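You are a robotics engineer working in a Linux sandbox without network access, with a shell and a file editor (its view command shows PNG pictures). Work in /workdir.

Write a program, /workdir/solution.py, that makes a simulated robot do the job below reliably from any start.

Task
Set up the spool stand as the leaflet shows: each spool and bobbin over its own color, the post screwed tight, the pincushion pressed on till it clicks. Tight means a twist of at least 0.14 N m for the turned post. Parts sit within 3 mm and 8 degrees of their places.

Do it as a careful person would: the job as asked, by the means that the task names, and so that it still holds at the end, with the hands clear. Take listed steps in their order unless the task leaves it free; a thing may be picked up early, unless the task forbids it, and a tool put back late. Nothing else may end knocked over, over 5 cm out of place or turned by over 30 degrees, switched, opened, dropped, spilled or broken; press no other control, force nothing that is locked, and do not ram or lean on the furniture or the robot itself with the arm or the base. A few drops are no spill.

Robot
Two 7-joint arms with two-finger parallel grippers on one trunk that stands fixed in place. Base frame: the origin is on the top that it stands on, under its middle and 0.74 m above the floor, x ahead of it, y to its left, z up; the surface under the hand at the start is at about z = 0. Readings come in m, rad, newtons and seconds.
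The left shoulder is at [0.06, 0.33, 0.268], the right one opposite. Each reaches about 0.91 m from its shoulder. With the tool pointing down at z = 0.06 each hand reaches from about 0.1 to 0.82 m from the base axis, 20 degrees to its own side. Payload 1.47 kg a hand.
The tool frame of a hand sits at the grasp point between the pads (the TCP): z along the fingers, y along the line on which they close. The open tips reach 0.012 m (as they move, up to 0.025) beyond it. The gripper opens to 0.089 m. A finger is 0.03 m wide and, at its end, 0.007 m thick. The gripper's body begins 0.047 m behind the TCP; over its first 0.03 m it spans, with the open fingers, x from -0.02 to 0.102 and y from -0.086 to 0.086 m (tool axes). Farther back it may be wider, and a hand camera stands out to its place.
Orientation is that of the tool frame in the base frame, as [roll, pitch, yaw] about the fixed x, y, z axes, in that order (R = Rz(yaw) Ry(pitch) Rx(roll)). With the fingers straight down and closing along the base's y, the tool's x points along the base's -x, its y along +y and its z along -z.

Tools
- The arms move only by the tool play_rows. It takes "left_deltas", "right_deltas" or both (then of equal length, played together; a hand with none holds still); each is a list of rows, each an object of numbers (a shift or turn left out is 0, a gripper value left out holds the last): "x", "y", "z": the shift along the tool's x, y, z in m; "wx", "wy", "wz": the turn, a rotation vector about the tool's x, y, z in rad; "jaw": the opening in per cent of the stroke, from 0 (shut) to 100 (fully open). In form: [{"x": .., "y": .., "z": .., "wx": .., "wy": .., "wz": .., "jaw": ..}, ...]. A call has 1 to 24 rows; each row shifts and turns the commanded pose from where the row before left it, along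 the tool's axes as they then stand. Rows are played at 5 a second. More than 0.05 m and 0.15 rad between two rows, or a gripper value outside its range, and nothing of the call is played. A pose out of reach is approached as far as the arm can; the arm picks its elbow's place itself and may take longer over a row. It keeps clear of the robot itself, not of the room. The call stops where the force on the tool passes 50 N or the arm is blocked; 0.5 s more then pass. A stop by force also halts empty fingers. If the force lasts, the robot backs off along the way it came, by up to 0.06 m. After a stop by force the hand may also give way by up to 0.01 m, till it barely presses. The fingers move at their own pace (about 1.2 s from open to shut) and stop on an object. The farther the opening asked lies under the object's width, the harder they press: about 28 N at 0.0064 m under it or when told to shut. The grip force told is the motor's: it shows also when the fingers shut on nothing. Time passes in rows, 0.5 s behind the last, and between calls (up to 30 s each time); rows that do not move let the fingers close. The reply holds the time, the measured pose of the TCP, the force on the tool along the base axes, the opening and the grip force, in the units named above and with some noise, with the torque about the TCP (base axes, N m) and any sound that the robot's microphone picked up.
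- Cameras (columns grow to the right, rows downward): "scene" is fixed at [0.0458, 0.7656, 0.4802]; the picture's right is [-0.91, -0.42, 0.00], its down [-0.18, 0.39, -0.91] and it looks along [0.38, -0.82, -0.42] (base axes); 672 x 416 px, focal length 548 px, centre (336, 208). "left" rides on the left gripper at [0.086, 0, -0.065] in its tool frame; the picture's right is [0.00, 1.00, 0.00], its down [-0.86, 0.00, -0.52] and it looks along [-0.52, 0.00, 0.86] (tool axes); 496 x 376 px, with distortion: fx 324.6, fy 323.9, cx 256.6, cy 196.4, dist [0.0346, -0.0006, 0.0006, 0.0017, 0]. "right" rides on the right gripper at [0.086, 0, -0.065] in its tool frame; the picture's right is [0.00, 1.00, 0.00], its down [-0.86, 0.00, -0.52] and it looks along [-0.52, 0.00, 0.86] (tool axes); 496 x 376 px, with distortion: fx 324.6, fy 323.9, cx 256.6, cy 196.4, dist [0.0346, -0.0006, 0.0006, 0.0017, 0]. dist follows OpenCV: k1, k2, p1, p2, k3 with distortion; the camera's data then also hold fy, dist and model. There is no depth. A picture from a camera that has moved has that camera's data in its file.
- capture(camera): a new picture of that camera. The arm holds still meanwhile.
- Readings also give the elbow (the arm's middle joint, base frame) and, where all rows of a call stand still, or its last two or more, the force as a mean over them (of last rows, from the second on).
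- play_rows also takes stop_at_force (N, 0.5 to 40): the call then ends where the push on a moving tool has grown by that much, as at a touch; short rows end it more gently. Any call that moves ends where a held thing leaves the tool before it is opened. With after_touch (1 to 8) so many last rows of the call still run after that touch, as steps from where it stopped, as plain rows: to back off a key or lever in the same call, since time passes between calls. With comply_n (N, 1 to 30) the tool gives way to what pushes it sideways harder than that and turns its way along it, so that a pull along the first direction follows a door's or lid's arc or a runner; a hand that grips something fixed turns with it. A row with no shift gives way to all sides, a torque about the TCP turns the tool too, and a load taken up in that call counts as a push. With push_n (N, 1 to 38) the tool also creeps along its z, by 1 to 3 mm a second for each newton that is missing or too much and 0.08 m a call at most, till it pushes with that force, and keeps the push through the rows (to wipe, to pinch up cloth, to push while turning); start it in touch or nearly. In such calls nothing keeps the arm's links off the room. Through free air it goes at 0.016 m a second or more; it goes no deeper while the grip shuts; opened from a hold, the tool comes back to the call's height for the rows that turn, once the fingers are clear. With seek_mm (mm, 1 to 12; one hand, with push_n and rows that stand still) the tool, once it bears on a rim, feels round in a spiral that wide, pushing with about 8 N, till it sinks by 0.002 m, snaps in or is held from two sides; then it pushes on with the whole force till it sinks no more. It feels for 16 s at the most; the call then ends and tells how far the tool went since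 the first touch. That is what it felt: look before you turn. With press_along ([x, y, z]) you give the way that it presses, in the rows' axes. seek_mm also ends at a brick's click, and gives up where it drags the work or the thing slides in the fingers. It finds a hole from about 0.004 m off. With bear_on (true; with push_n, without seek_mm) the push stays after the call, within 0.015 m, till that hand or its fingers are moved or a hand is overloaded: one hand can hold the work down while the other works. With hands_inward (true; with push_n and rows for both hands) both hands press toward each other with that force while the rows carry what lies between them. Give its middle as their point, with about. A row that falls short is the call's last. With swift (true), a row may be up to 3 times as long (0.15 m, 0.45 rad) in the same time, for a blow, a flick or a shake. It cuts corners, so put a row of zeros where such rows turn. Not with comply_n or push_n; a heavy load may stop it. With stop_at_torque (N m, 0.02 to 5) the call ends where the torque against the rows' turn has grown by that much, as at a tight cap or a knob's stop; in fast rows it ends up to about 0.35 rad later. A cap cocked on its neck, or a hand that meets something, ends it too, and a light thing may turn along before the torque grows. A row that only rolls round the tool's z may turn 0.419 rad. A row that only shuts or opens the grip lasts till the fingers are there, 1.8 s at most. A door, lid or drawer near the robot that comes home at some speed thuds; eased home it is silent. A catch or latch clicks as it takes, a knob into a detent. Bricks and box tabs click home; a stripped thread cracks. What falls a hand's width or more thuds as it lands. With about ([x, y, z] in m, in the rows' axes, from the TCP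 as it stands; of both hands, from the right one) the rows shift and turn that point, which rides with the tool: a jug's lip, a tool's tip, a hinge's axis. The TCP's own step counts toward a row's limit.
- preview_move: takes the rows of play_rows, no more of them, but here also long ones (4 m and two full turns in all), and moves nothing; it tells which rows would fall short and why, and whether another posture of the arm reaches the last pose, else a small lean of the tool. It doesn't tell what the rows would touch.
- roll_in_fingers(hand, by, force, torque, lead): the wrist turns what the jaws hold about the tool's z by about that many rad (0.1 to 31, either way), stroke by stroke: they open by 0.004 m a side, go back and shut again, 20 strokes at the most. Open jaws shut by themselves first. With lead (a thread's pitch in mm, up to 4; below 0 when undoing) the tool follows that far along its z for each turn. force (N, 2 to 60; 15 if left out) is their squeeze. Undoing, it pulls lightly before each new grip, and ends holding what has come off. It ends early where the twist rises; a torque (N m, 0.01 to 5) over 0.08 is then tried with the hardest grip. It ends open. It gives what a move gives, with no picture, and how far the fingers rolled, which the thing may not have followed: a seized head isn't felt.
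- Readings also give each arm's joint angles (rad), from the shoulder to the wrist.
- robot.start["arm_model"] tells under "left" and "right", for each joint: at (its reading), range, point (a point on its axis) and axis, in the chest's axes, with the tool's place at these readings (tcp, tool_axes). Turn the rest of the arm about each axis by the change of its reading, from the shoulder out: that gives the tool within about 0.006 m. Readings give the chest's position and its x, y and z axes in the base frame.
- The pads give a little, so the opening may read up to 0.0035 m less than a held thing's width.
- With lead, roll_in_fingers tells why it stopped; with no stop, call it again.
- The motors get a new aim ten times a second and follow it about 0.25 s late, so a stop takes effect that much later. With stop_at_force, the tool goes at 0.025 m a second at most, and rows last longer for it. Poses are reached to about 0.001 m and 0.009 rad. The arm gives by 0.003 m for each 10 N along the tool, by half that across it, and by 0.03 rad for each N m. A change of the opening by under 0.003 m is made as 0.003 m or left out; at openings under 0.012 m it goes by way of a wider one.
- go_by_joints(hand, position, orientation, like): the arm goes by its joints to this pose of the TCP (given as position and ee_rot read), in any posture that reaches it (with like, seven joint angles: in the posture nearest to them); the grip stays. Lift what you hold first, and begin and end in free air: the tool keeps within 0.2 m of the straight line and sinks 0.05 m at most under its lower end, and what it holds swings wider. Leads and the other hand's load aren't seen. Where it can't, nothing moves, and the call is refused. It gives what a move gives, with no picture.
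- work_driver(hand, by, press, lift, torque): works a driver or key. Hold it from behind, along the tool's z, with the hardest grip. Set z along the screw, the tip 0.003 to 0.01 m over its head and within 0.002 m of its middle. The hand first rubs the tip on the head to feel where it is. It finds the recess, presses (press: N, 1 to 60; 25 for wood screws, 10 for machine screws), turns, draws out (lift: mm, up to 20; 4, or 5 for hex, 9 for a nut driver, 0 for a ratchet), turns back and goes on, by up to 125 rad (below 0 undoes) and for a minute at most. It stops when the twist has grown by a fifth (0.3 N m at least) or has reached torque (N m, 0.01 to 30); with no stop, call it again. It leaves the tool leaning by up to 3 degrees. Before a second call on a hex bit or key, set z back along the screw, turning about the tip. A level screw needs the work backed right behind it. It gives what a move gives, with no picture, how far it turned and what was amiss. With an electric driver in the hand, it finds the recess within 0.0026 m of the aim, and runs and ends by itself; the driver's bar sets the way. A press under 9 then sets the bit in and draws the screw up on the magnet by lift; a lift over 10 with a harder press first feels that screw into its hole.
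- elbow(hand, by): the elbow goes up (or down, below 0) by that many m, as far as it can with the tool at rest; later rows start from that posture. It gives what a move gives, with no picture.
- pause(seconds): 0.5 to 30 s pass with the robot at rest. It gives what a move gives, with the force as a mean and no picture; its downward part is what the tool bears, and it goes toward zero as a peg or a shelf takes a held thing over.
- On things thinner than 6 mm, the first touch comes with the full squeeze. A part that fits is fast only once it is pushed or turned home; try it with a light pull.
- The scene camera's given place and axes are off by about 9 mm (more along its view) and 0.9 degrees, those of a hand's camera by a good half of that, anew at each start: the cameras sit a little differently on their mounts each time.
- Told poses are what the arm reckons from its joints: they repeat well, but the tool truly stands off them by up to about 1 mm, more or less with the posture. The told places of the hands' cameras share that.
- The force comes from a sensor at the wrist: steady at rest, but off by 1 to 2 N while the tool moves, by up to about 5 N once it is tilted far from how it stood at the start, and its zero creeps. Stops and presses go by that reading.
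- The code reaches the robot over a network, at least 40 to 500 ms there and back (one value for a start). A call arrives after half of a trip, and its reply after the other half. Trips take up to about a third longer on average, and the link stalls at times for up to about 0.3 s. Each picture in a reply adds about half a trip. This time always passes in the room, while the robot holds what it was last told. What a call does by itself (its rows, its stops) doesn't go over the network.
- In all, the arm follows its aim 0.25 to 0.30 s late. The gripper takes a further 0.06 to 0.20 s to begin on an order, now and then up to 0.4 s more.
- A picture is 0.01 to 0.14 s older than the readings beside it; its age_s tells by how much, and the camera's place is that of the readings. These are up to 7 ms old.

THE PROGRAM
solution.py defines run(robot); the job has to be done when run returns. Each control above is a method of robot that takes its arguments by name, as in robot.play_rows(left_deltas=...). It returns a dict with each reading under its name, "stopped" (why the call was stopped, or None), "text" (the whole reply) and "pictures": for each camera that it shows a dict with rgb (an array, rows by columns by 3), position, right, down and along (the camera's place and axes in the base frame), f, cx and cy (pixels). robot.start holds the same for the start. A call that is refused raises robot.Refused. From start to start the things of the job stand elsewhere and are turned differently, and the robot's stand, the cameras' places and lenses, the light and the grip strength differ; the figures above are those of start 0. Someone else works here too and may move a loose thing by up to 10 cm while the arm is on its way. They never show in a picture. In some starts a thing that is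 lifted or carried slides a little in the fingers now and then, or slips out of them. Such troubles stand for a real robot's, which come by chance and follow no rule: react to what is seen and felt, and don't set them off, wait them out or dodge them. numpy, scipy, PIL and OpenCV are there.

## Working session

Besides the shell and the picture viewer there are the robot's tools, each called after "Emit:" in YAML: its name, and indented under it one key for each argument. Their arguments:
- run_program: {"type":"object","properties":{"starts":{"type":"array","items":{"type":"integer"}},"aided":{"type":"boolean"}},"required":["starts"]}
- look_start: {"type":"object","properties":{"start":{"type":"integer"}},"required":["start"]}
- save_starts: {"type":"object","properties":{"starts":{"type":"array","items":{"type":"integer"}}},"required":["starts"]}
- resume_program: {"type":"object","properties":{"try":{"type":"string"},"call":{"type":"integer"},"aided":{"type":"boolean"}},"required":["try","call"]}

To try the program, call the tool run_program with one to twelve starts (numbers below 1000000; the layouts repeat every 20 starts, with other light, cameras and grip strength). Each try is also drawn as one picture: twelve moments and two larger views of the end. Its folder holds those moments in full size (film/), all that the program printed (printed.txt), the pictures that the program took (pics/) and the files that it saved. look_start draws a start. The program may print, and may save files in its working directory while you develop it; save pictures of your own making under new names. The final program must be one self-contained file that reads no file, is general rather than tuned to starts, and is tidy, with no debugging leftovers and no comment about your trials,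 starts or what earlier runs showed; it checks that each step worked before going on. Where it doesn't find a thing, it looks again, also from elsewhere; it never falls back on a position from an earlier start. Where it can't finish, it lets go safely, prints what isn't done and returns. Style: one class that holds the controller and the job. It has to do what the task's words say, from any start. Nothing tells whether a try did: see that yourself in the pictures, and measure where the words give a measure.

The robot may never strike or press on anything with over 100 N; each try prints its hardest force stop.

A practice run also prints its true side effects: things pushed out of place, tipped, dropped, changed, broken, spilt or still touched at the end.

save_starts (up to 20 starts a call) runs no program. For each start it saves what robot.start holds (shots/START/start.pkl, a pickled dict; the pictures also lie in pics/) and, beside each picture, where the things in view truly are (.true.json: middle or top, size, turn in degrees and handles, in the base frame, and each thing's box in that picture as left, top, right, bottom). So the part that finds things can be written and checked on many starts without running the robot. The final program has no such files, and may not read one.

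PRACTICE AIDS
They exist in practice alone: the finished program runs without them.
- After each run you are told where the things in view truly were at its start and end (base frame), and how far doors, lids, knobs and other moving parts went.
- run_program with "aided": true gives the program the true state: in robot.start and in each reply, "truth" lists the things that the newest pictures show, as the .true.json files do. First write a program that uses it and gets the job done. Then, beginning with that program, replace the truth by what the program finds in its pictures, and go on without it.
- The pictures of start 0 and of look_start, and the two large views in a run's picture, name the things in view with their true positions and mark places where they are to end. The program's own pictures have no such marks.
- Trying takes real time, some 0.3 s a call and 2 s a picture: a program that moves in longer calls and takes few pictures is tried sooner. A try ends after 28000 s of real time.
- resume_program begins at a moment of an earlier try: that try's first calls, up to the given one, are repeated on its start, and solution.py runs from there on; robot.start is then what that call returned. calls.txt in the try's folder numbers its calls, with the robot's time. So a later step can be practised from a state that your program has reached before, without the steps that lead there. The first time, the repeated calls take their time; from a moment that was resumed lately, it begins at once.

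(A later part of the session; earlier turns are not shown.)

View /workdir/v/scenes1.png

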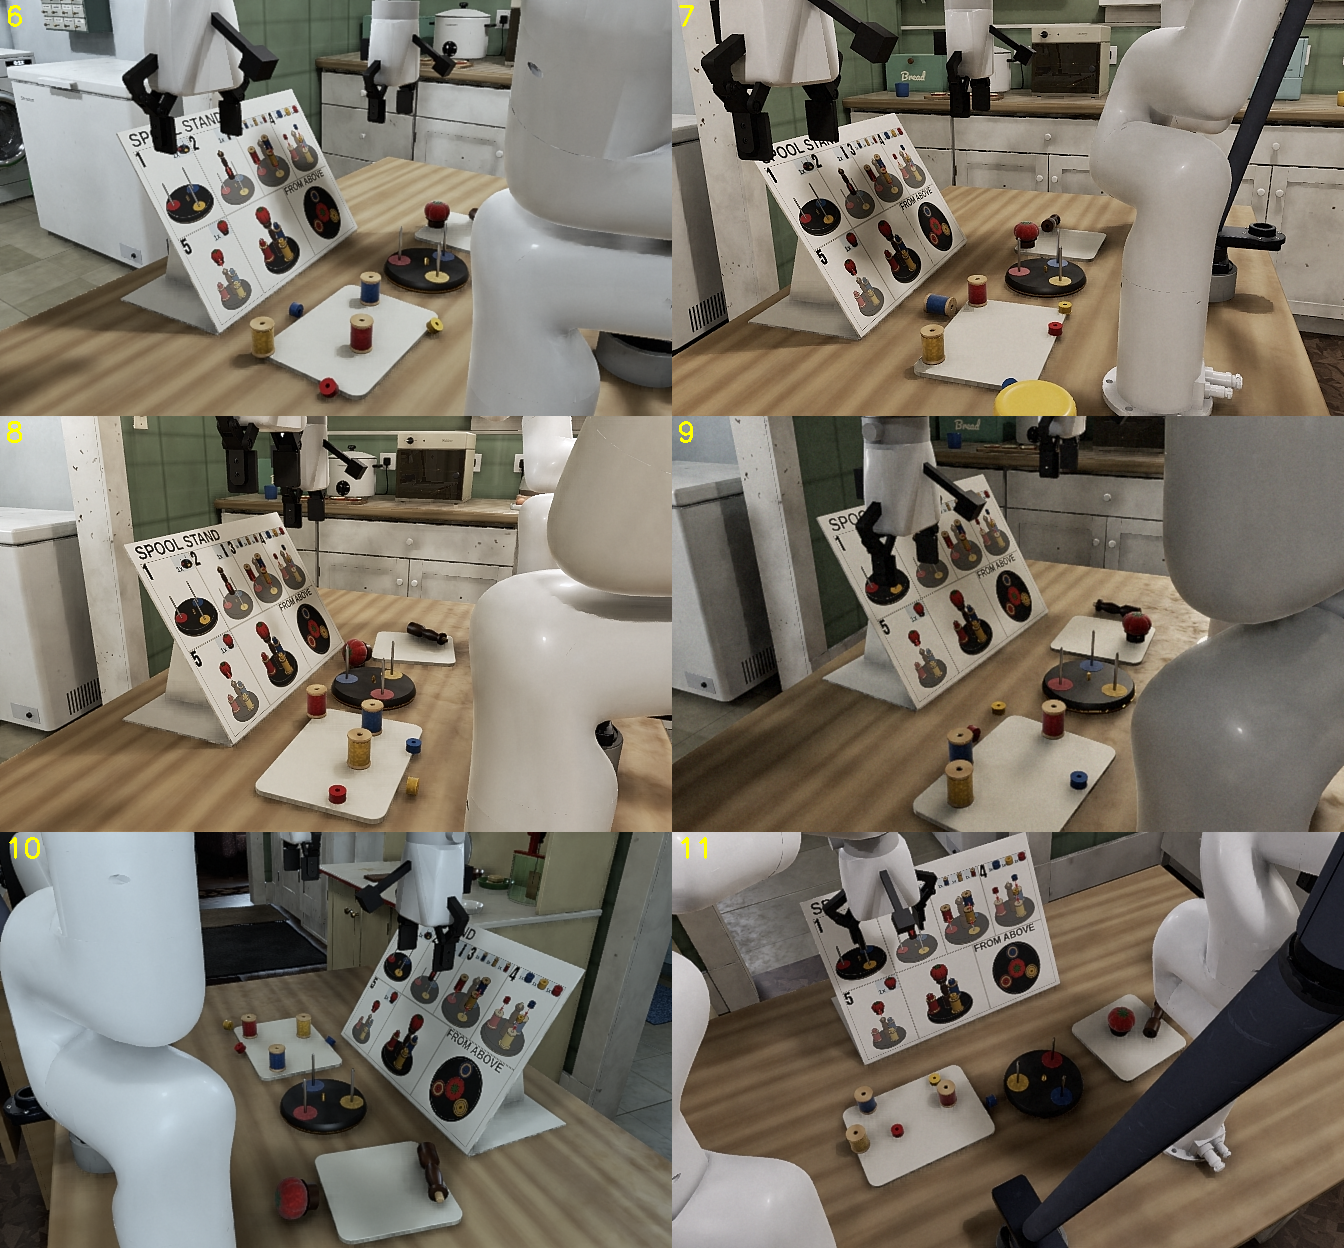

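View /workdir/v/scenes2.png

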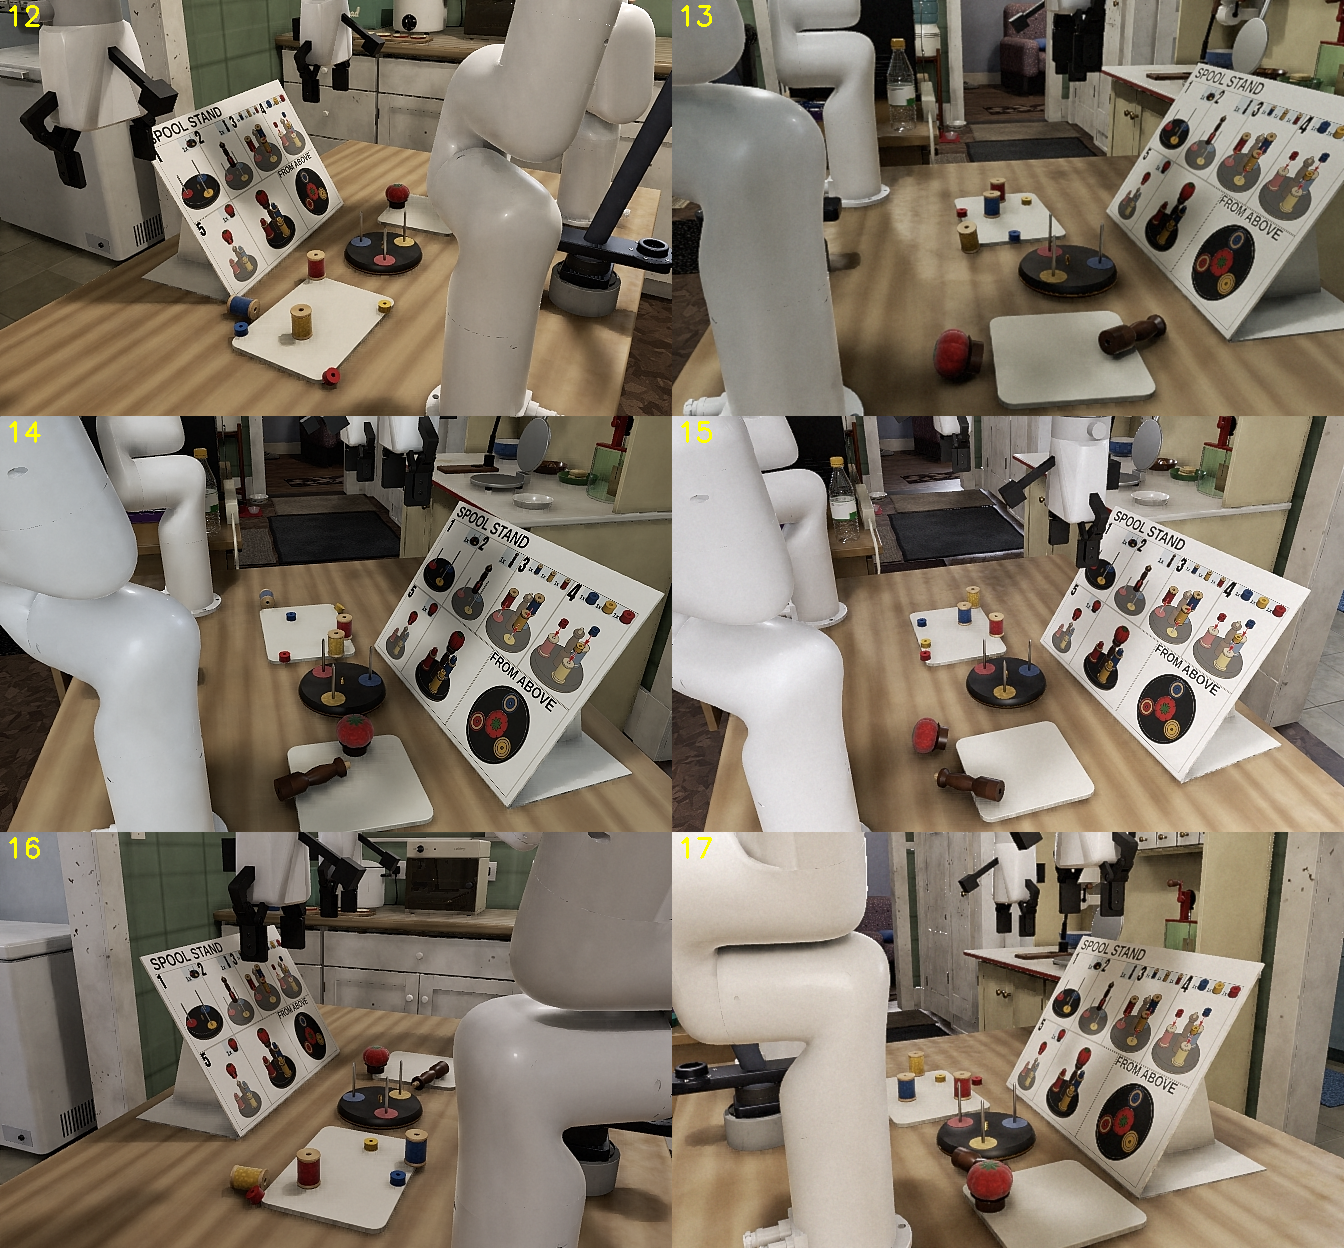

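```bash
cd /workdir; mkdir -p dev; cat > dev/base.py <<'EOF'
import numpy as np, pickle, cv2, time
from scipy.spatial.transform import Rotation as Rot
def rpy(r): return Rot.from_euler('xyz', r).as_matrix()
def unit(v):
    v=np.asarray(v,float); return v/np.linalg.norm(v)
def down(yaw, tilt=0.0):
    """tool x (camera side) toward heading yaw; tilt>0 leans the hand toward the camera side"""
    x=np.array([np.cos(yaw),np.sin(yaw),0]); z=np.array([0,0,-1.]); y=np.cross(z,x)
    R=np.column_stack([x,y,z])
    return R@Rot.from_rotvec([0,-tilt,0]).as_matrix()
class X:
    def __init__(s,robot):
        s.r=robot; s.last=robot.start; s.shots=[]
    def pose(s,h):
        return np.array(s.last[h+'_position']), rpy(s.last[h+'_ee_rot'])
    def rows(s,h,p,R,step=0.04,ang=0.14):
        p0,R0=s.pose(h); p=np.array(p,float)
        w=Rot.from_matrix(R0.T@R).as_rotvec()
        n=int(max(1,np.ceil(np.linalg.norm(p-p0)/step),np.ceil(np.linalg.norm(w)/ang)))
        out=[]
        for i in range(n):
            Ri=R0@Rot.from_rotvec(w*i/n).as_matrix()
            d=Ri.T@(p-p0)/n
            out.append(dict(x=d[0],y=d[1],z=d[2],wx=w[0]/n,wy=w[1]/n,wz=w[2]/n))
        return [{k:float(v) for k,v in r.items()} for r in out]
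    def move(s,h,p,R,jaw=None,step=0.04,**k):
        rows=s.rows(h,p,R,step)
        if jaw is not None: rows[0]['jaw']=jaw
        for i in range(0,len(rows),24):
            s.last=s.r.play_rows(**{h+'_deltas':rows[i:i+24]},**k)
        q,Q=s.pose(h)
        print('move',h,np.round(p,3),'err',np.round((q-p)*1e3,1),round(Rot.from_matrix(Q.T@R).magnitude(),4),s.last['stopped'],'t',s.last['time'],np.round(s.last[h+'_joint angles'],2),list(s.last.get('pictures',{})))
    def jaw(s,h,j):
        s.last=s.r.play_rows(**{h+'_deltas':[dict(jaw=j)]})
        print('jaw',h,j,s.last[h+'_grip_width'],s.last[h+'_gripper_force'],s.last['time'])
    def go(s,h,p,R,like=None):
        k={} if like is None else dict(like=[float(a) for a in like])
        s.last=s.r.go_by_joints(hand=h,position=[float(a) for a in p],orientation=[float(a) for a in Rot.from_matrix(R).as_euler('xyz')],**k)
        q,Q=s.pose(h)
        print('go',h,np.round(p,3),'err',np.round((q-p)*1e3,1),round(Rot.from_matrix(Q.T@R).magnitude(),4),s.last['stopped'],'t',s.last['time'],np.round(s.last[h+'_joint angles'],2))
    def snap(s,h):
        r=s.r.capture(camera=h)
        if h+'_position' in r or 'left_position' in r: s.last=r
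        s.shots.append(dict(cam=h,pic=r['pictures'][h],reply={k:v for k,v in r.items() if k!='pictures'}))
        return r
    def aim(s,target,dist,yaw,elev):
        """tool pose whose camera looks at target from heading yaw, elevation elev"""
        R=down(yaw,np.radians(58.96)-elev)
        a=R@np.array([-0.5156,0,0.8568])
        c=np.array(target)-a*dist
        return c-R@np.array([0.086,0,-0.065]),R
    def save(s):
        pickle.dump(s.shots,open('shots.pkl','wb'))
EOF
cat > dev/e1.py <<'EOF'
def run(robot):
    x=X(robot); D=np.radians
    print(down(np.pi), down(np.pi,0.5))
    x.move('left',[0.30,0.40,0.3],down(np.pi))
    x.move('right',[0.35,-0.08,0.3],down(np.pi))
    for tgt in ([0.57,-0.08,0.17],[0.57,0.08,0.17],[0.54,0.08,0.08]):
        x.move('right',*x.aim(tgt,0.22,np.pi,D(35))); r=x.snap('right')
    print(r['text']); print(r.keys())
    x.move('right',[0.35,-0.08,0.25],down(np.pi))
    for el in (90,60,35):
        x.move('right',*x.aim([0.361,-0.016,0.04],0.19,np.pi,D(el))); x.snap('right')
    x.move('right',[0.35,-0.2,0.2],down(np.pi))
    for el in (90,55):
        x.move('right',*x.aim([0.374,-0.225,0.02],0.17,np.pi,D(el))); x.snap('right')
    x.move('right',[0.35,-0.2,0.2],down(np.pi))
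    x.move('left',[0.30,0.25,0.25],down(np.pi))
    for tgt,el in (([0.335,0.244,0.03],60),([0.256,0.289,0.014],80),([0.244,0.199,0.011],80),([0.44,0.216,0.015],75)):
        x.move('left',*x.aim(tgt,0.16,np.pi,D(el))); x.snap('left')
    x.move('left',[0.30,0.25,0.25],down(np.pi))
    x.save()
EOF
cat dev/base.py dev/e1.py > solution.py; python3 -c "
exec(open('dev/base.py').read())
print(down(np.pi), down(np.pi,0.5)@np.array([-0.5156,0,0.8568]))"
```

```text
[[-1.0000000e+00  1.2246468e-16  0.0000000e+00]
 [ 1.2246468e-16  1.0000000e+00  0.0000000e+00]
 [ 0.0000000e+00  0.0000000e+00 -1.0000000e+00]] [ 8.63253370e-01 -1.05718048e-16 -5.04720931e-01]
```

Emit:
run_program:
  starts: [0]

```text
start 0: the program ran to its end; ended at 30 s after 31 calls; force stops 0; side effects: none; picture: runs/002_start0/film.png
truly, at the start (base frame, m): spool stand base middle [0.361, -0.016, 0.041], turned -109.0 degrees; red quilting spool middle [0.215, 0.131, 0.015], turned 87.0 degrees; red bobbin middle [0.416, 0.281, 0.011], turned -82.0 degrees; yellow quilting spool middle [0.335, 0.244, 0.029], turned 100.0 degrees; yellow bobbin middle [0.256, 0.289, 0.014], turned 84.0 degrees; blue quilting spool middle [0.44, 0.216, 0.015], turned 95.0 degrees; blue bobbin middle [0.244, 0.199, 0.011], turned 105.0 degrees; turned post middle [0.374, -0.225, 0.02], turned 114.0 degrees; tomato pincushion middle [0.288, -0.229, 0.032], turned -105.0 degrees; spool stand leaflet middle [0.602, 0.014, 0.133], turned -96.0 degrees; quilting thread board middle [0.33, 0.21, 0.004], turned -90.0 degrees; pincushion board middle [0.32, -0.218, 0.004], turned -84.0 degrees
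truly, at the end (base frame, m): spool stand base middle [0.361, -0.016, 0.041], turned -109.0 degrees; red quilting spool middle [0.215, 0.131, 0.015], turned 87.0 degrees; red bobbin middle [0.416, 0.281, 0.011], turned -82.0 degrees; yellow quilting spool middle [0.335, 0.244, 0.029], turned 100.0 degrees; yellow bobbin middle [0.256, 0.289, 0.014], turned 84.0 degrees; blue quilting spool middle [0.44, 0.216, 0.015], turned 95.0 degrees; blue bobbin middle [0.244, 0.199, 0.011], turned 105.0 degrees; turned post middle [0.374, -0.225, 0.02], turned 114.0 degrees; tomato pincushion middle [0.288, -0.229, 0.032], turned -105.0 degrees; pincushion board middle [0.32, -0.218, 0.004], turned -84.0 degrees; quilting thread board middle [0.33, 0.21, 0.004], turned -90.0 degrees; spool stand leaflet middle [0.602, 0.014, 0.133], turned -96.0 degrees
 0.0000000e+00]
 [ 0.0000000e+00  0.0000000e+00 -1.0000000e+00]] [[-8.77582562e-01  1.22464680e-16  4.79425539e-01]
 [ 1.07472868e-16  1.00000000e+00 -5.87126951e-17]
 [-4.79425539e-01  0.00000000e+00 -8.77582562e-01]]
move left [0.3 0.4 0.3] err [-0.3 -0.5  0. ] 0.0025 None t 1.4 [ 0.83 -1.14 -0.62  2.44 -0.57  1.72 -2.7 ] []
move right [ 0.35 -0.08  0.3 ] err [-0.9 -0.7 -0.2] 0.0026 None t 2.8 [ 0.55 -0.33  0.14  2.17  0.04  1.3  -2.47] []
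move right [ 0.495 -0.08   0.272] err [0.1 0.9 0.2] 0.0065 None t 4.3 [ 0.45 -0.15  0.14  2.2  -0.3   0.77 -2.36] []
move right [0.495 0.08  0.272] err [0.3 0.3 0.2] 0.0066 None t 5.8 [ 0.59  0.22  0.29  1.76 -0.48  0.95 -2.03] []
move right [0.465 0.08  0.182] err [0.  0.2 0.2] 0.0101 None t 7.2 [ 0.61  0.24  0.28  1.98 -0.59  0.73 -1.86] []
taken
dict_keys(['stopped', 'text', 'taken', 'pictures'])
move right [ 0.35 -0.08  0.25] err [-0.7  0.5  0.1] 0.0044 None t 9.1 [ 0.49 -0.32  0.2   2.29  0.07  1.16 -2.49] []
move right [ 0.401 -0.016  0.13 ] err [ 0.1 -0.4 -0.9] 0.0084 None t 10.5 [ 0.45  0.45  0.17  1.75  0.24  1.41 -2.62] []
move right [ 0.351 -0.016  0.138] err [ 0.1 -0.3 -0.7] 0.0072 None t 12.1 [ 0.59 -0.    0.23  2.32  0.01  0.84 -2.33] []
move right [ 0.31  -0.016  0.125] err [-0.7 -0.1 -0.2] 0.0064 None t 13.8 [ 0.58 -0.18  0.43  2.63 -0.58  0.52 -1.64] []
move right [ 0.35 -0.2   0.2 ] err [ 0.  -0.2  0.8] 0.0071 None t 15.7 [ 0.65 -0.52 -0.22  2.59 -0.12  1.05 -2.62] []
move right [ 0.414 -0.225  0.09 ] err [ 0.6 -0.7  0.2] 0.0085 None t 17.2 [ 0.6   0.32 -0.4   2.08  0.22  1.32 -3.07] []
move right [ 0.367 -0.225  0.1  ] err [-0.6 -0.3  0.5] 0.0069 None t 18.9 [ 0.62 -0.33 -0.3   2.79 -0.21  0.61 -2.64] []
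move right [ 0.35 -0.2   0.2 ] err [-0.6  0.5 -0.8] 0.0026 None t 20.2 [ 0.64 -0.51 -0.2   2.59 -0.11  1.05 -2.62] []
move left [0.3  0.25 0.25] err [ 0.3  0.1 -0.5] 0.0062 None t 21.6 [ 1.01 -0.93 -0.5   2.61 -0.4   1.42 -2.38] []
move left [0.34  0.244 0.102] err [0.8 0.4 1.2] 0.0072 None t 23.2 [ 1.07 -0.55 -0.84  2.79 -0.55  0.83 -2.44] []
move left [0.285 0.289 0.08 ] err [-0.1 -1.4 -0.2] 0.0028 None t 24.5 [ 1.15 -0.48 -1.06  2.74 -0.38  1.07 -2.66] []
move left [0.273 0.199 0.077] err [ 0.4  0.1 -0.1] 0.0058 None t 26.0 [ 1.4  -0.34 -1.    2.71 -0.15  0.97 -2.56] []
move left [0.463 0.216 0.083] err [ 0.1  0.6 -0.4] 0.0046 None t 27.9 [ 0.7   0.28 -0.47  2.14  0.22  1.04 -3.06] []
move left [0.3  0.25 0.25] err [-0.8 -0.4 -0.3] 0.0047 None t 29.8 [ 0.66 -0.84 -0.26  2.63 -0.2   1.33 -2.61] []
```

```bash
cd /workdir; ls -R runs/002_start0 | head -70; cat runs/002_start0/calls.txt | head -8; cat > dev/mont.py <<'EOF'
import sys,pickle,cv2,numpy as np
def mont(ims,cols,out,scale=1):
    ims=[cv2.resize(i,None,fx=scale,fy=scale,interpolation=cv2.INTER_CUBIC if scale>1 else cv2.INTER_AREA) for i in ims]
    h=max(i.shape[0] for i in ims); w=max(i.shape[1] for i in ims)
    ims=[np.pad(i,((0,h-i.shape[0]),(0,w-i.shape[1]),(0,0))) for i in ims]
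    while len(ims)%cols: ims.append(np.zeros_like(ims[0]))
    cv2.imwrite(out,np.vstack([np.hstack(ims[i:i+cols]) for i in range(0,len(ims),cols)]))
if __name__=='__main__':
    # mont.py out cols scale files...
    ims=[]
    for f in sys.argv[4:]:
        im=cv2.imread(f); cv2.putText(im,f.split('/')[-1][:-4],(3,14),0,0.45,(0,255,255),1); ims.append(im)
    mont(ims,int(sys.argv[2]),sys.argv[1],float(sys.argv[3]))
EOF
python3 dev/mont.py v/a.png 2 1.5 $(ls runs/002_start0/pics/*.png | grep -v 000_ | head -6);  python3 dev/mont.py v/b.png 2 1.5 $(ls runs/002_start0/pics/*.png | grep -v 000_ | tail -6)
```

```text
runs/002_start0:
calls.txt
film
film.png
pics
printed.txt
shots.pkl
solution.py

runs/002_start0/film:
00_0s.png
01_6s.png
02_6s.png
03_12s.png
04_12s.png
05_17s.png
06_17s.png
07_23s.png
08_23s.png
09_30s.png
10_30s.png
11_30s.png

runs/002_start0/pics:
000_left.json
000_left.png
000_right.json
000_right.png
000_scene.json
000_scene.png
004_right.json
004_right.png
007_right.json
007_right.png
009_right.json
009_right.png
012_right.json
012_right.png
015_right.json
015_right.png
017_right.json
017_right.png
021_right.json
021_right.png
023_right.json
023_right.png
028_left.json
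028_left.png
030_left.json
030_left.png
032_left.json
032_left.png
034_left.json
034_left.png
1 1.4 s play_rows
2 2.8 s play_rows
3 4.3 s play_rows
4 4.4 s capture
5 5.8 s play_rows
6 5.9 s capture
7 7.2 s play_rows
8 7.2 s capture
```

View /workdir/v/a.png

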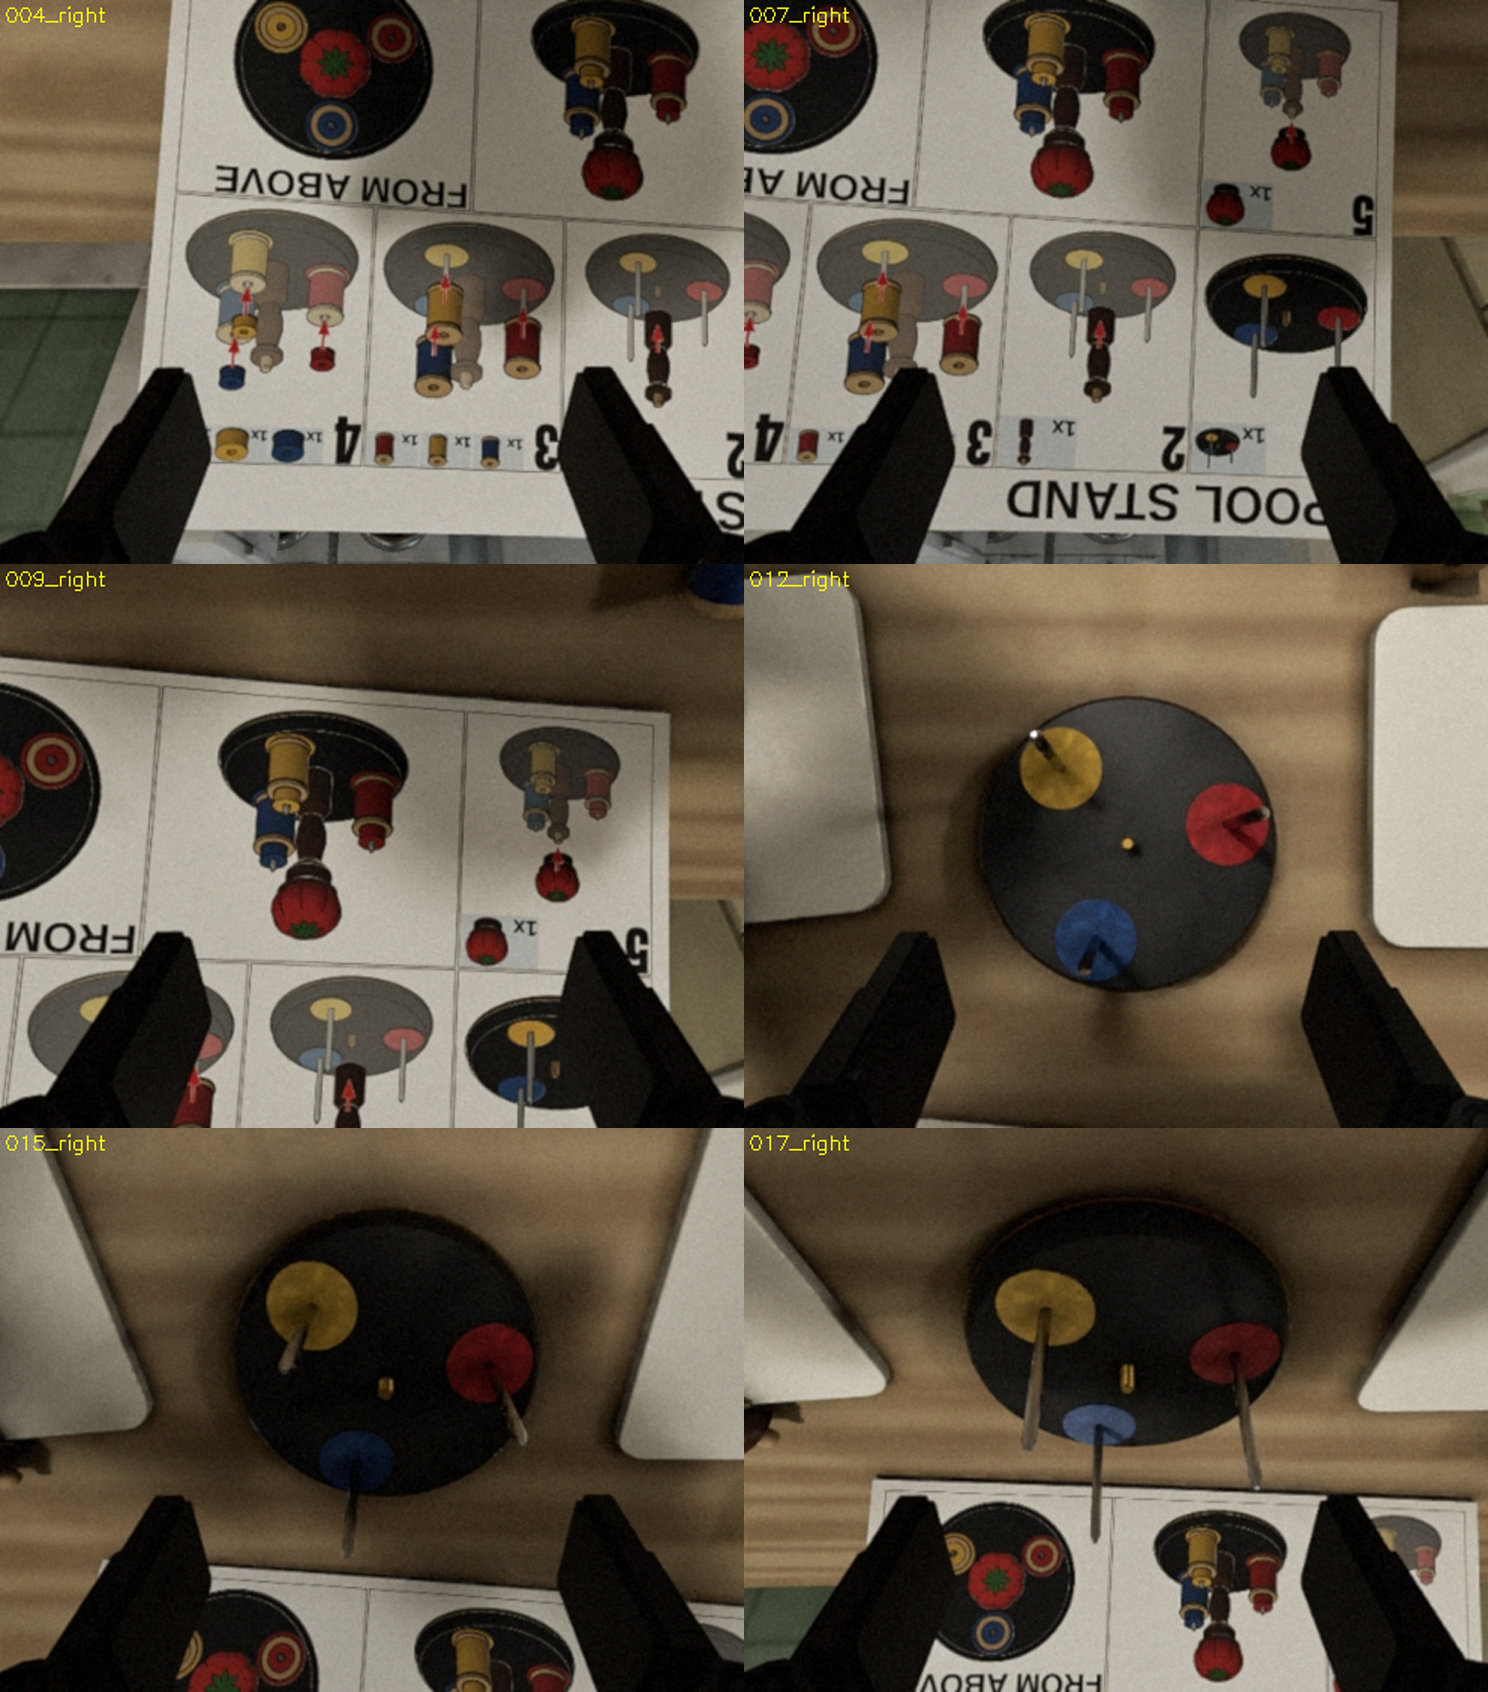

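View /workdir/v/b.png

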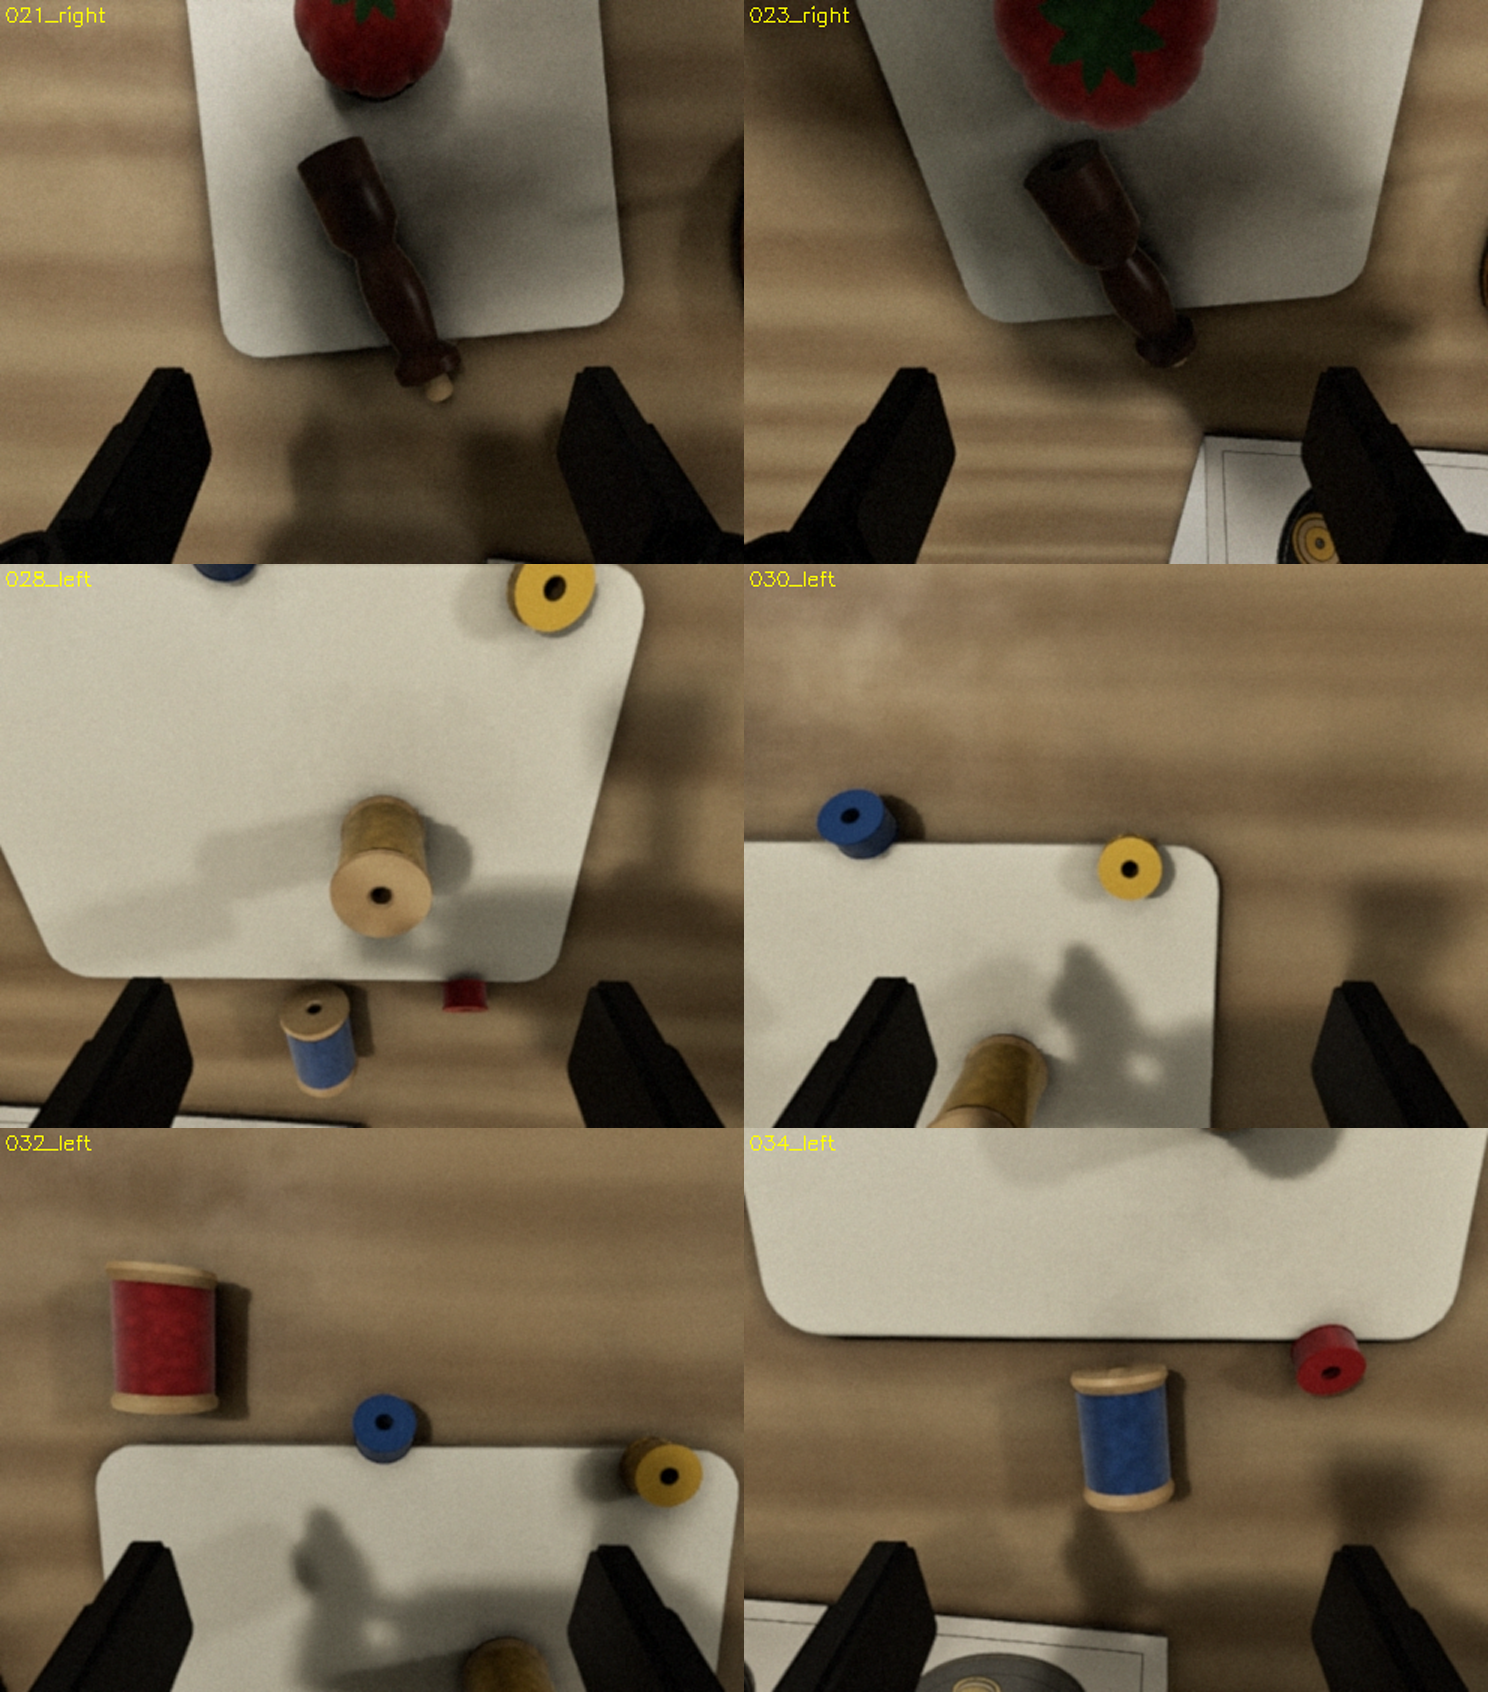

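View /workdir/runs/002_start0/film.png

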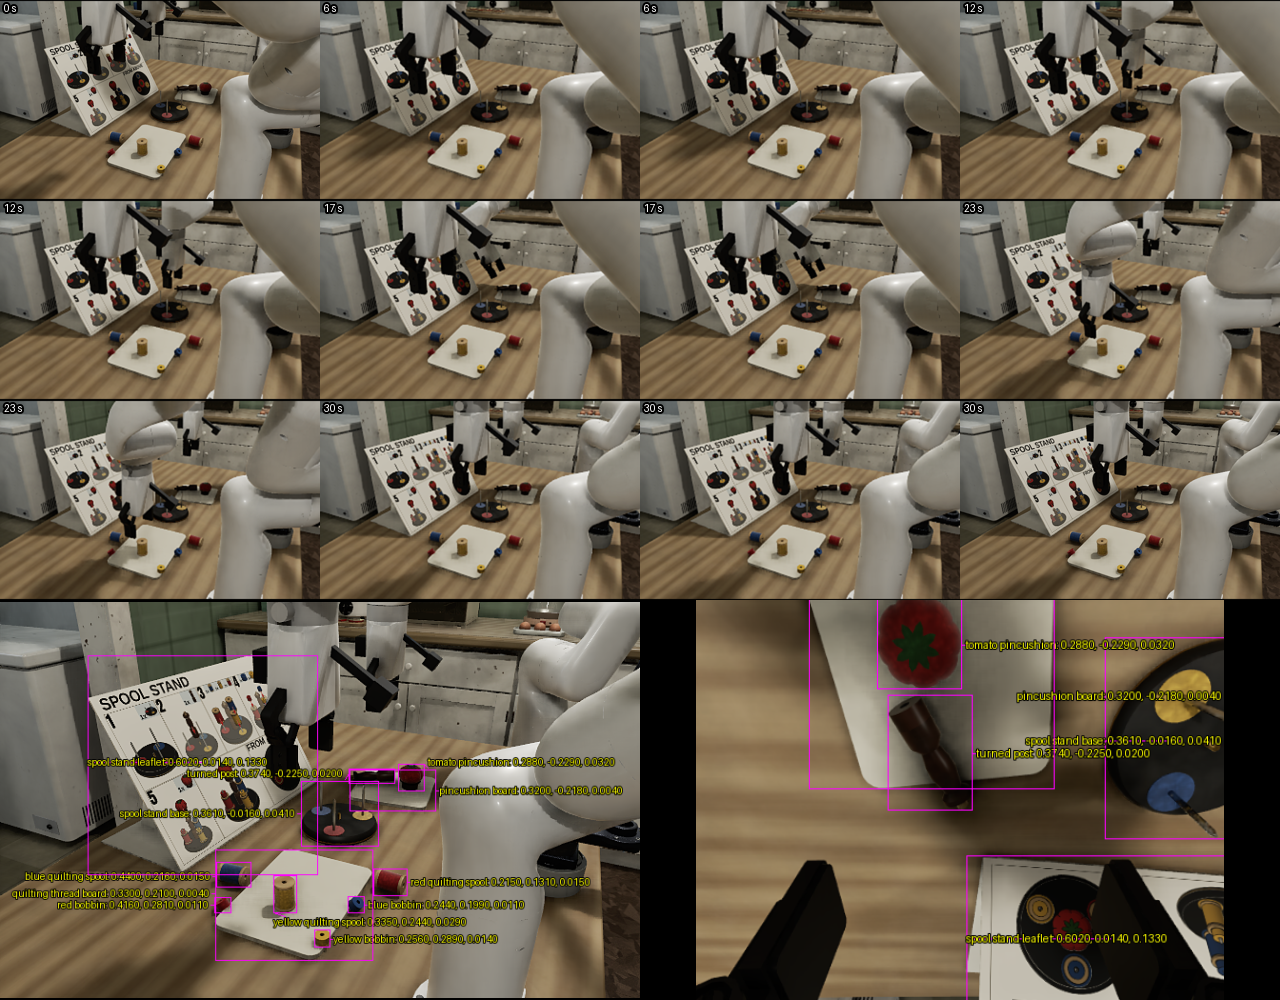

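```bash
cd /workdir; python3 -c "
import pickle,numpy as np
from scipy.spatial.transform import Rotation as Rot
for s in range(20):
    d=pickle.load(open(f'shots/{s}/start.pkl','rb'))
    o=[]
    for h in ('left','right'):
        p=d['pictures'][h]; R=Rot.from_euler('xyz',d[h+'_ee_rot']).as_matrix()
        o+=[np.round(R.T@(p['position']-d[h+'_position']),4),np.round(R.T@p['along'],3),p['f'],p['cx'],p['cy'],p['dist'][:2],p['rgb'].shape]
    print(s,*o[:7],'|',*o[7:10], d['arm_model']['left']['point'][0], d['chest position'])
"; python3 -c "import numba" ; python3 -c "import torch"; python3 -c "import sklearn"; python3 -c "import matplotlib"; python3 -c "import cv2; print(hasattr(cv2,'SIFT_create'))"; free -g
```

```text
0 [ 0.0863 -0.0008 -0.0635] [-0.515  0.001  0.857] 324.6 256.6 196.4 [ 0.0346 -0.0006] (376, 496, 3) | [ 0.086  -0.0004 -0.0654] [-0.516 -0.001  0.857] 324.6 [0.06, 0.33, 0.0] [-0.0001, -0.0001, 0.2681]
1 [ 0.0868  0.0003 -0.0639] [-0.518  0.001  0.855] 324.6 256.6 196.4 [ 0.0346 -0.0006] (376, 496, 3) | [ 0.0868 -0.0001 -0.0649] [-0.517  0.002  0.856] 324.6 [0.06, 0.33, 0.0] [0.0001, 0.0002, 0.2681]
2 [ 0.0864 -0.001  -0.0635] [-0.517  0.001  0.856] 324.6 256.6 196.4 [ 0.0346 -0.0006] (376, 496, 3) | [ 0.0859 -0.0001 -0.0652] [-0.517  0.001  0.856] 324.6 [0.06, 0.33, 0.0] [0.0001, -0.0001, 0.268]
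3 [ 0.086   0.0005 -0.0639] [-0.518 -0.001  0.856] 324.6 256.6 196.4 [ 0.0346 -0.0006] (376, 496, 3) | [ 0.0868  0.0006 -0.065 ] [-0.518 -0.003  0.856] 324.6 [0.06, 0.33, 0.0] [-0.0001, 0.0, 0.268]
4 [ 0.0856 -0.0004 -0.0635] [-0.517  0.001  0.856] 324.6 256.6 196.4 [ 0.0346 -0.0006] (376, 496, 3) | [ 0.086   0.0004 -0.0653] [-0.518  0.     0.855] 324.6 [0.06, 0.33, 0.0] [-0.0001, 0.0, 0.2681]
5 [ 0.0861  0.0004 -0.0636] [-0.517 -0.001  0.856] 324.6 256.6 196.4 [ 0.0346 -0.0006] (376, 496, 3) | [ 0.0863  0.0003 -0.0652] [-0.518 -0.002  0.856] 324.6 [0.06, 0.33, 0.0] [0.0, 0.0001, 0.2679]
6 [ 0.0871  0.0007 -0.0635] [-0.517 -0.001  0.856] 324.6 256.6 196.4 [ 0.0346 -0.0006] (376, 496, 3) | [ 0.0868 -0.0004 -0.0652] [-0.518 -0.     0.856] 324.6 [0.06, 0.33, 0.0] [-0.0002, -0.0002, 0.2679]
7 [ 0.0858 -0.0008 -0.0631] [-0.517  0.001  0.856] 324.6 256.6 196.4 [ 0.0346 -0.0006] (376, 496, 3) | [ 0.086   0.0003 -0.0653] [-0.516  0.001  0.856] 324.6 [0.06, 0.33, 0.0] [-0.0001, -0.0002, 0.2679]
8 [ 0.0858 -0.0006 -0.0635] [-0.518 -0.     0.856] 324.6 256.6 196.4 [ 0.0346 -0.0006] (376, 496, 3) | [ 0.0861  0.0002 -0.0652] [-0.518  0.001  0.855] 324.6 [0.06, 0.33, 0.0] [-0.0, -0.0001, 0.2681]
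9 [ 0.0857 -0.0007 -0.0636] [-0.518 -0.001  0.855] 324.6 256.6 196.4 [ 0.0346 -0.0006] (376, 496, 3) | [ 0.0857  0.0002 -0.0655] [-0.516 -0.001  0.856] 324.6 [0.06, 0.33, 0.0] [0.0001, -0.0001, 0.2681]
10 [ 0.0856 -0.0005 -0.0637] [-0.517  0.001  0.856] 324.6 256.6 196.4 [ 0.0346 -0.0006] (376, 496, 3) | [ 0.0858  0.0004 -0.0655] [-0.517  0.002  0.856] 324.6 [0.06, 0.33, 0.0] [-0.0002, -0.0, 0.2679]
11 [ 0.0857  0.0005 -0.064 ] [-0.516  0.001  0.857] 324.6 256.6 196.4 [ 0.0346 -0.0006] (376, 496, 3) | [ 0.0865  0.0004 -0.0651] [-0.516  0.     0.857] 324.6 [0.06, 0.33, 0.0] [0.0001, -0.0002, 0.2682]
12 [ 0.0864  0.0008 -0.0639] [-0.516  0.     0.857] 324.6 256.6 196.4 [ 0.0346 -0.0006] (376, 496, 3) | [ 0.0869  0.0002 -0.0653] [-0.516 -0.     0.857] 324.6 [0.06, 0.33, 0.0] [0.0001, 0.0001, 0.2679]
13 [ 0.0869 -0.0002 -0.0638] [-0.517  0.     0.856] 324.6 256.6 196.4 [ 0.0346 -0.0006] (376, 496, 3) | [ 0.0864  0.0003 -0.0649] [-0.517 -0.001  0.856] 324.6 [0.06, 0.33, 0.0] [-0.0002, -0.0, 0.2682]
14 [ 0.0858  0.0007 -0.0636] [-0.518  0.001  0.855] 324.6 256.6 196.4 [ 0.0346 -0.0006] (376, 496, 3) | [ 0.0865  0.0003 -0.0653] [-0.518  0.001  0.855] 324.6 [0.06, 0.33, 0.0] [-0.0, 0.0001, 0.2681]
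15 [ 0.0859  0.0007 -0.0637] [-0.516 -0.001  0.857] 324.6 256.6 196.4 [ 0.0346 -0.0006] (376, 496, 3) | [ 0.0864  0.0003 -0.0651] [-0.517  0.001  0.856] 324.6 [0.06, 0.33, 0.0] [-0.0001, 0.0002, 0.268]
16 [ 0.086   0.0008 -0.0636] [-0.517 -0.001  0.856] 324.6 256.6 196.4 [ 0.0346 -0.0006] (376, 496, 3) | [ 0.0867  0.0004 -0.0654] [-0.517  0.     0.856] 324.6 [0.06, 0.33, 0.0] [0.0, -0.0, 0.268]
17 [ 0.086   0.0006 -0.0641] [-0.517 -0.     0.856] 324.6 256.6 196.4 [ 0.0346 -0.0006] (376, 496, 3) | [ 0.0864  0.0005 -0.0653] [-0.518  0.001  0.856] 324.6 [0.06, 0.33, 0.0] [0.0, 0.0001, 0.268]
18 [ 0.0867  0.0004 -0.0639] [-0.516  0.001  0.856] 324.6 256.6 196.4 [ 0.0346 -0.0006] (376, 496, 3) | [ 0.0865 -0.0003 -0.065 ] [-0.517 -0.     0.856] 324.6 [0.06, 0.33, 0.0] [-0.0001, 0.0002, 0.2679]
19 [ 0.0857  0.0003 -0.0637] [-0.517 -0.001  0.856] 324.6 256.6 196.4 [ 0.0346 -0.0006] (376, 496, 3) | [ 0.0864  0.0005 -0.0652] [-0.517 -0.002  0.856] 324.6 [0.06, 0.33, 0.0] [-0.0001, 0.0001, 0.2682]
True
               total        used        free      shared  buff/cache   available
Mem:               3           0           3           0           0           3
Swap:              0           0           0Traceback (most recent call last):
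  File "<string>", line 1, in <module>
    import numba
ModuleNotFoundError: No module named 'numba'
Traceback (most recent call last):
  File "<string>", line 1, in <module>
    import torch
ModuleNotFoundError: No module named 'torch'
Traceback (most recent call last):
  File "<string>", line 1, in <module>
    import sklearn
ModuleNotFoundError: No module named 'sklearn'
Traceback (most recent call last):
  File "<string>", line 1, in <module>
    import matplotlib
ModuleNotFoundError: No module named 'matplotlib'
```

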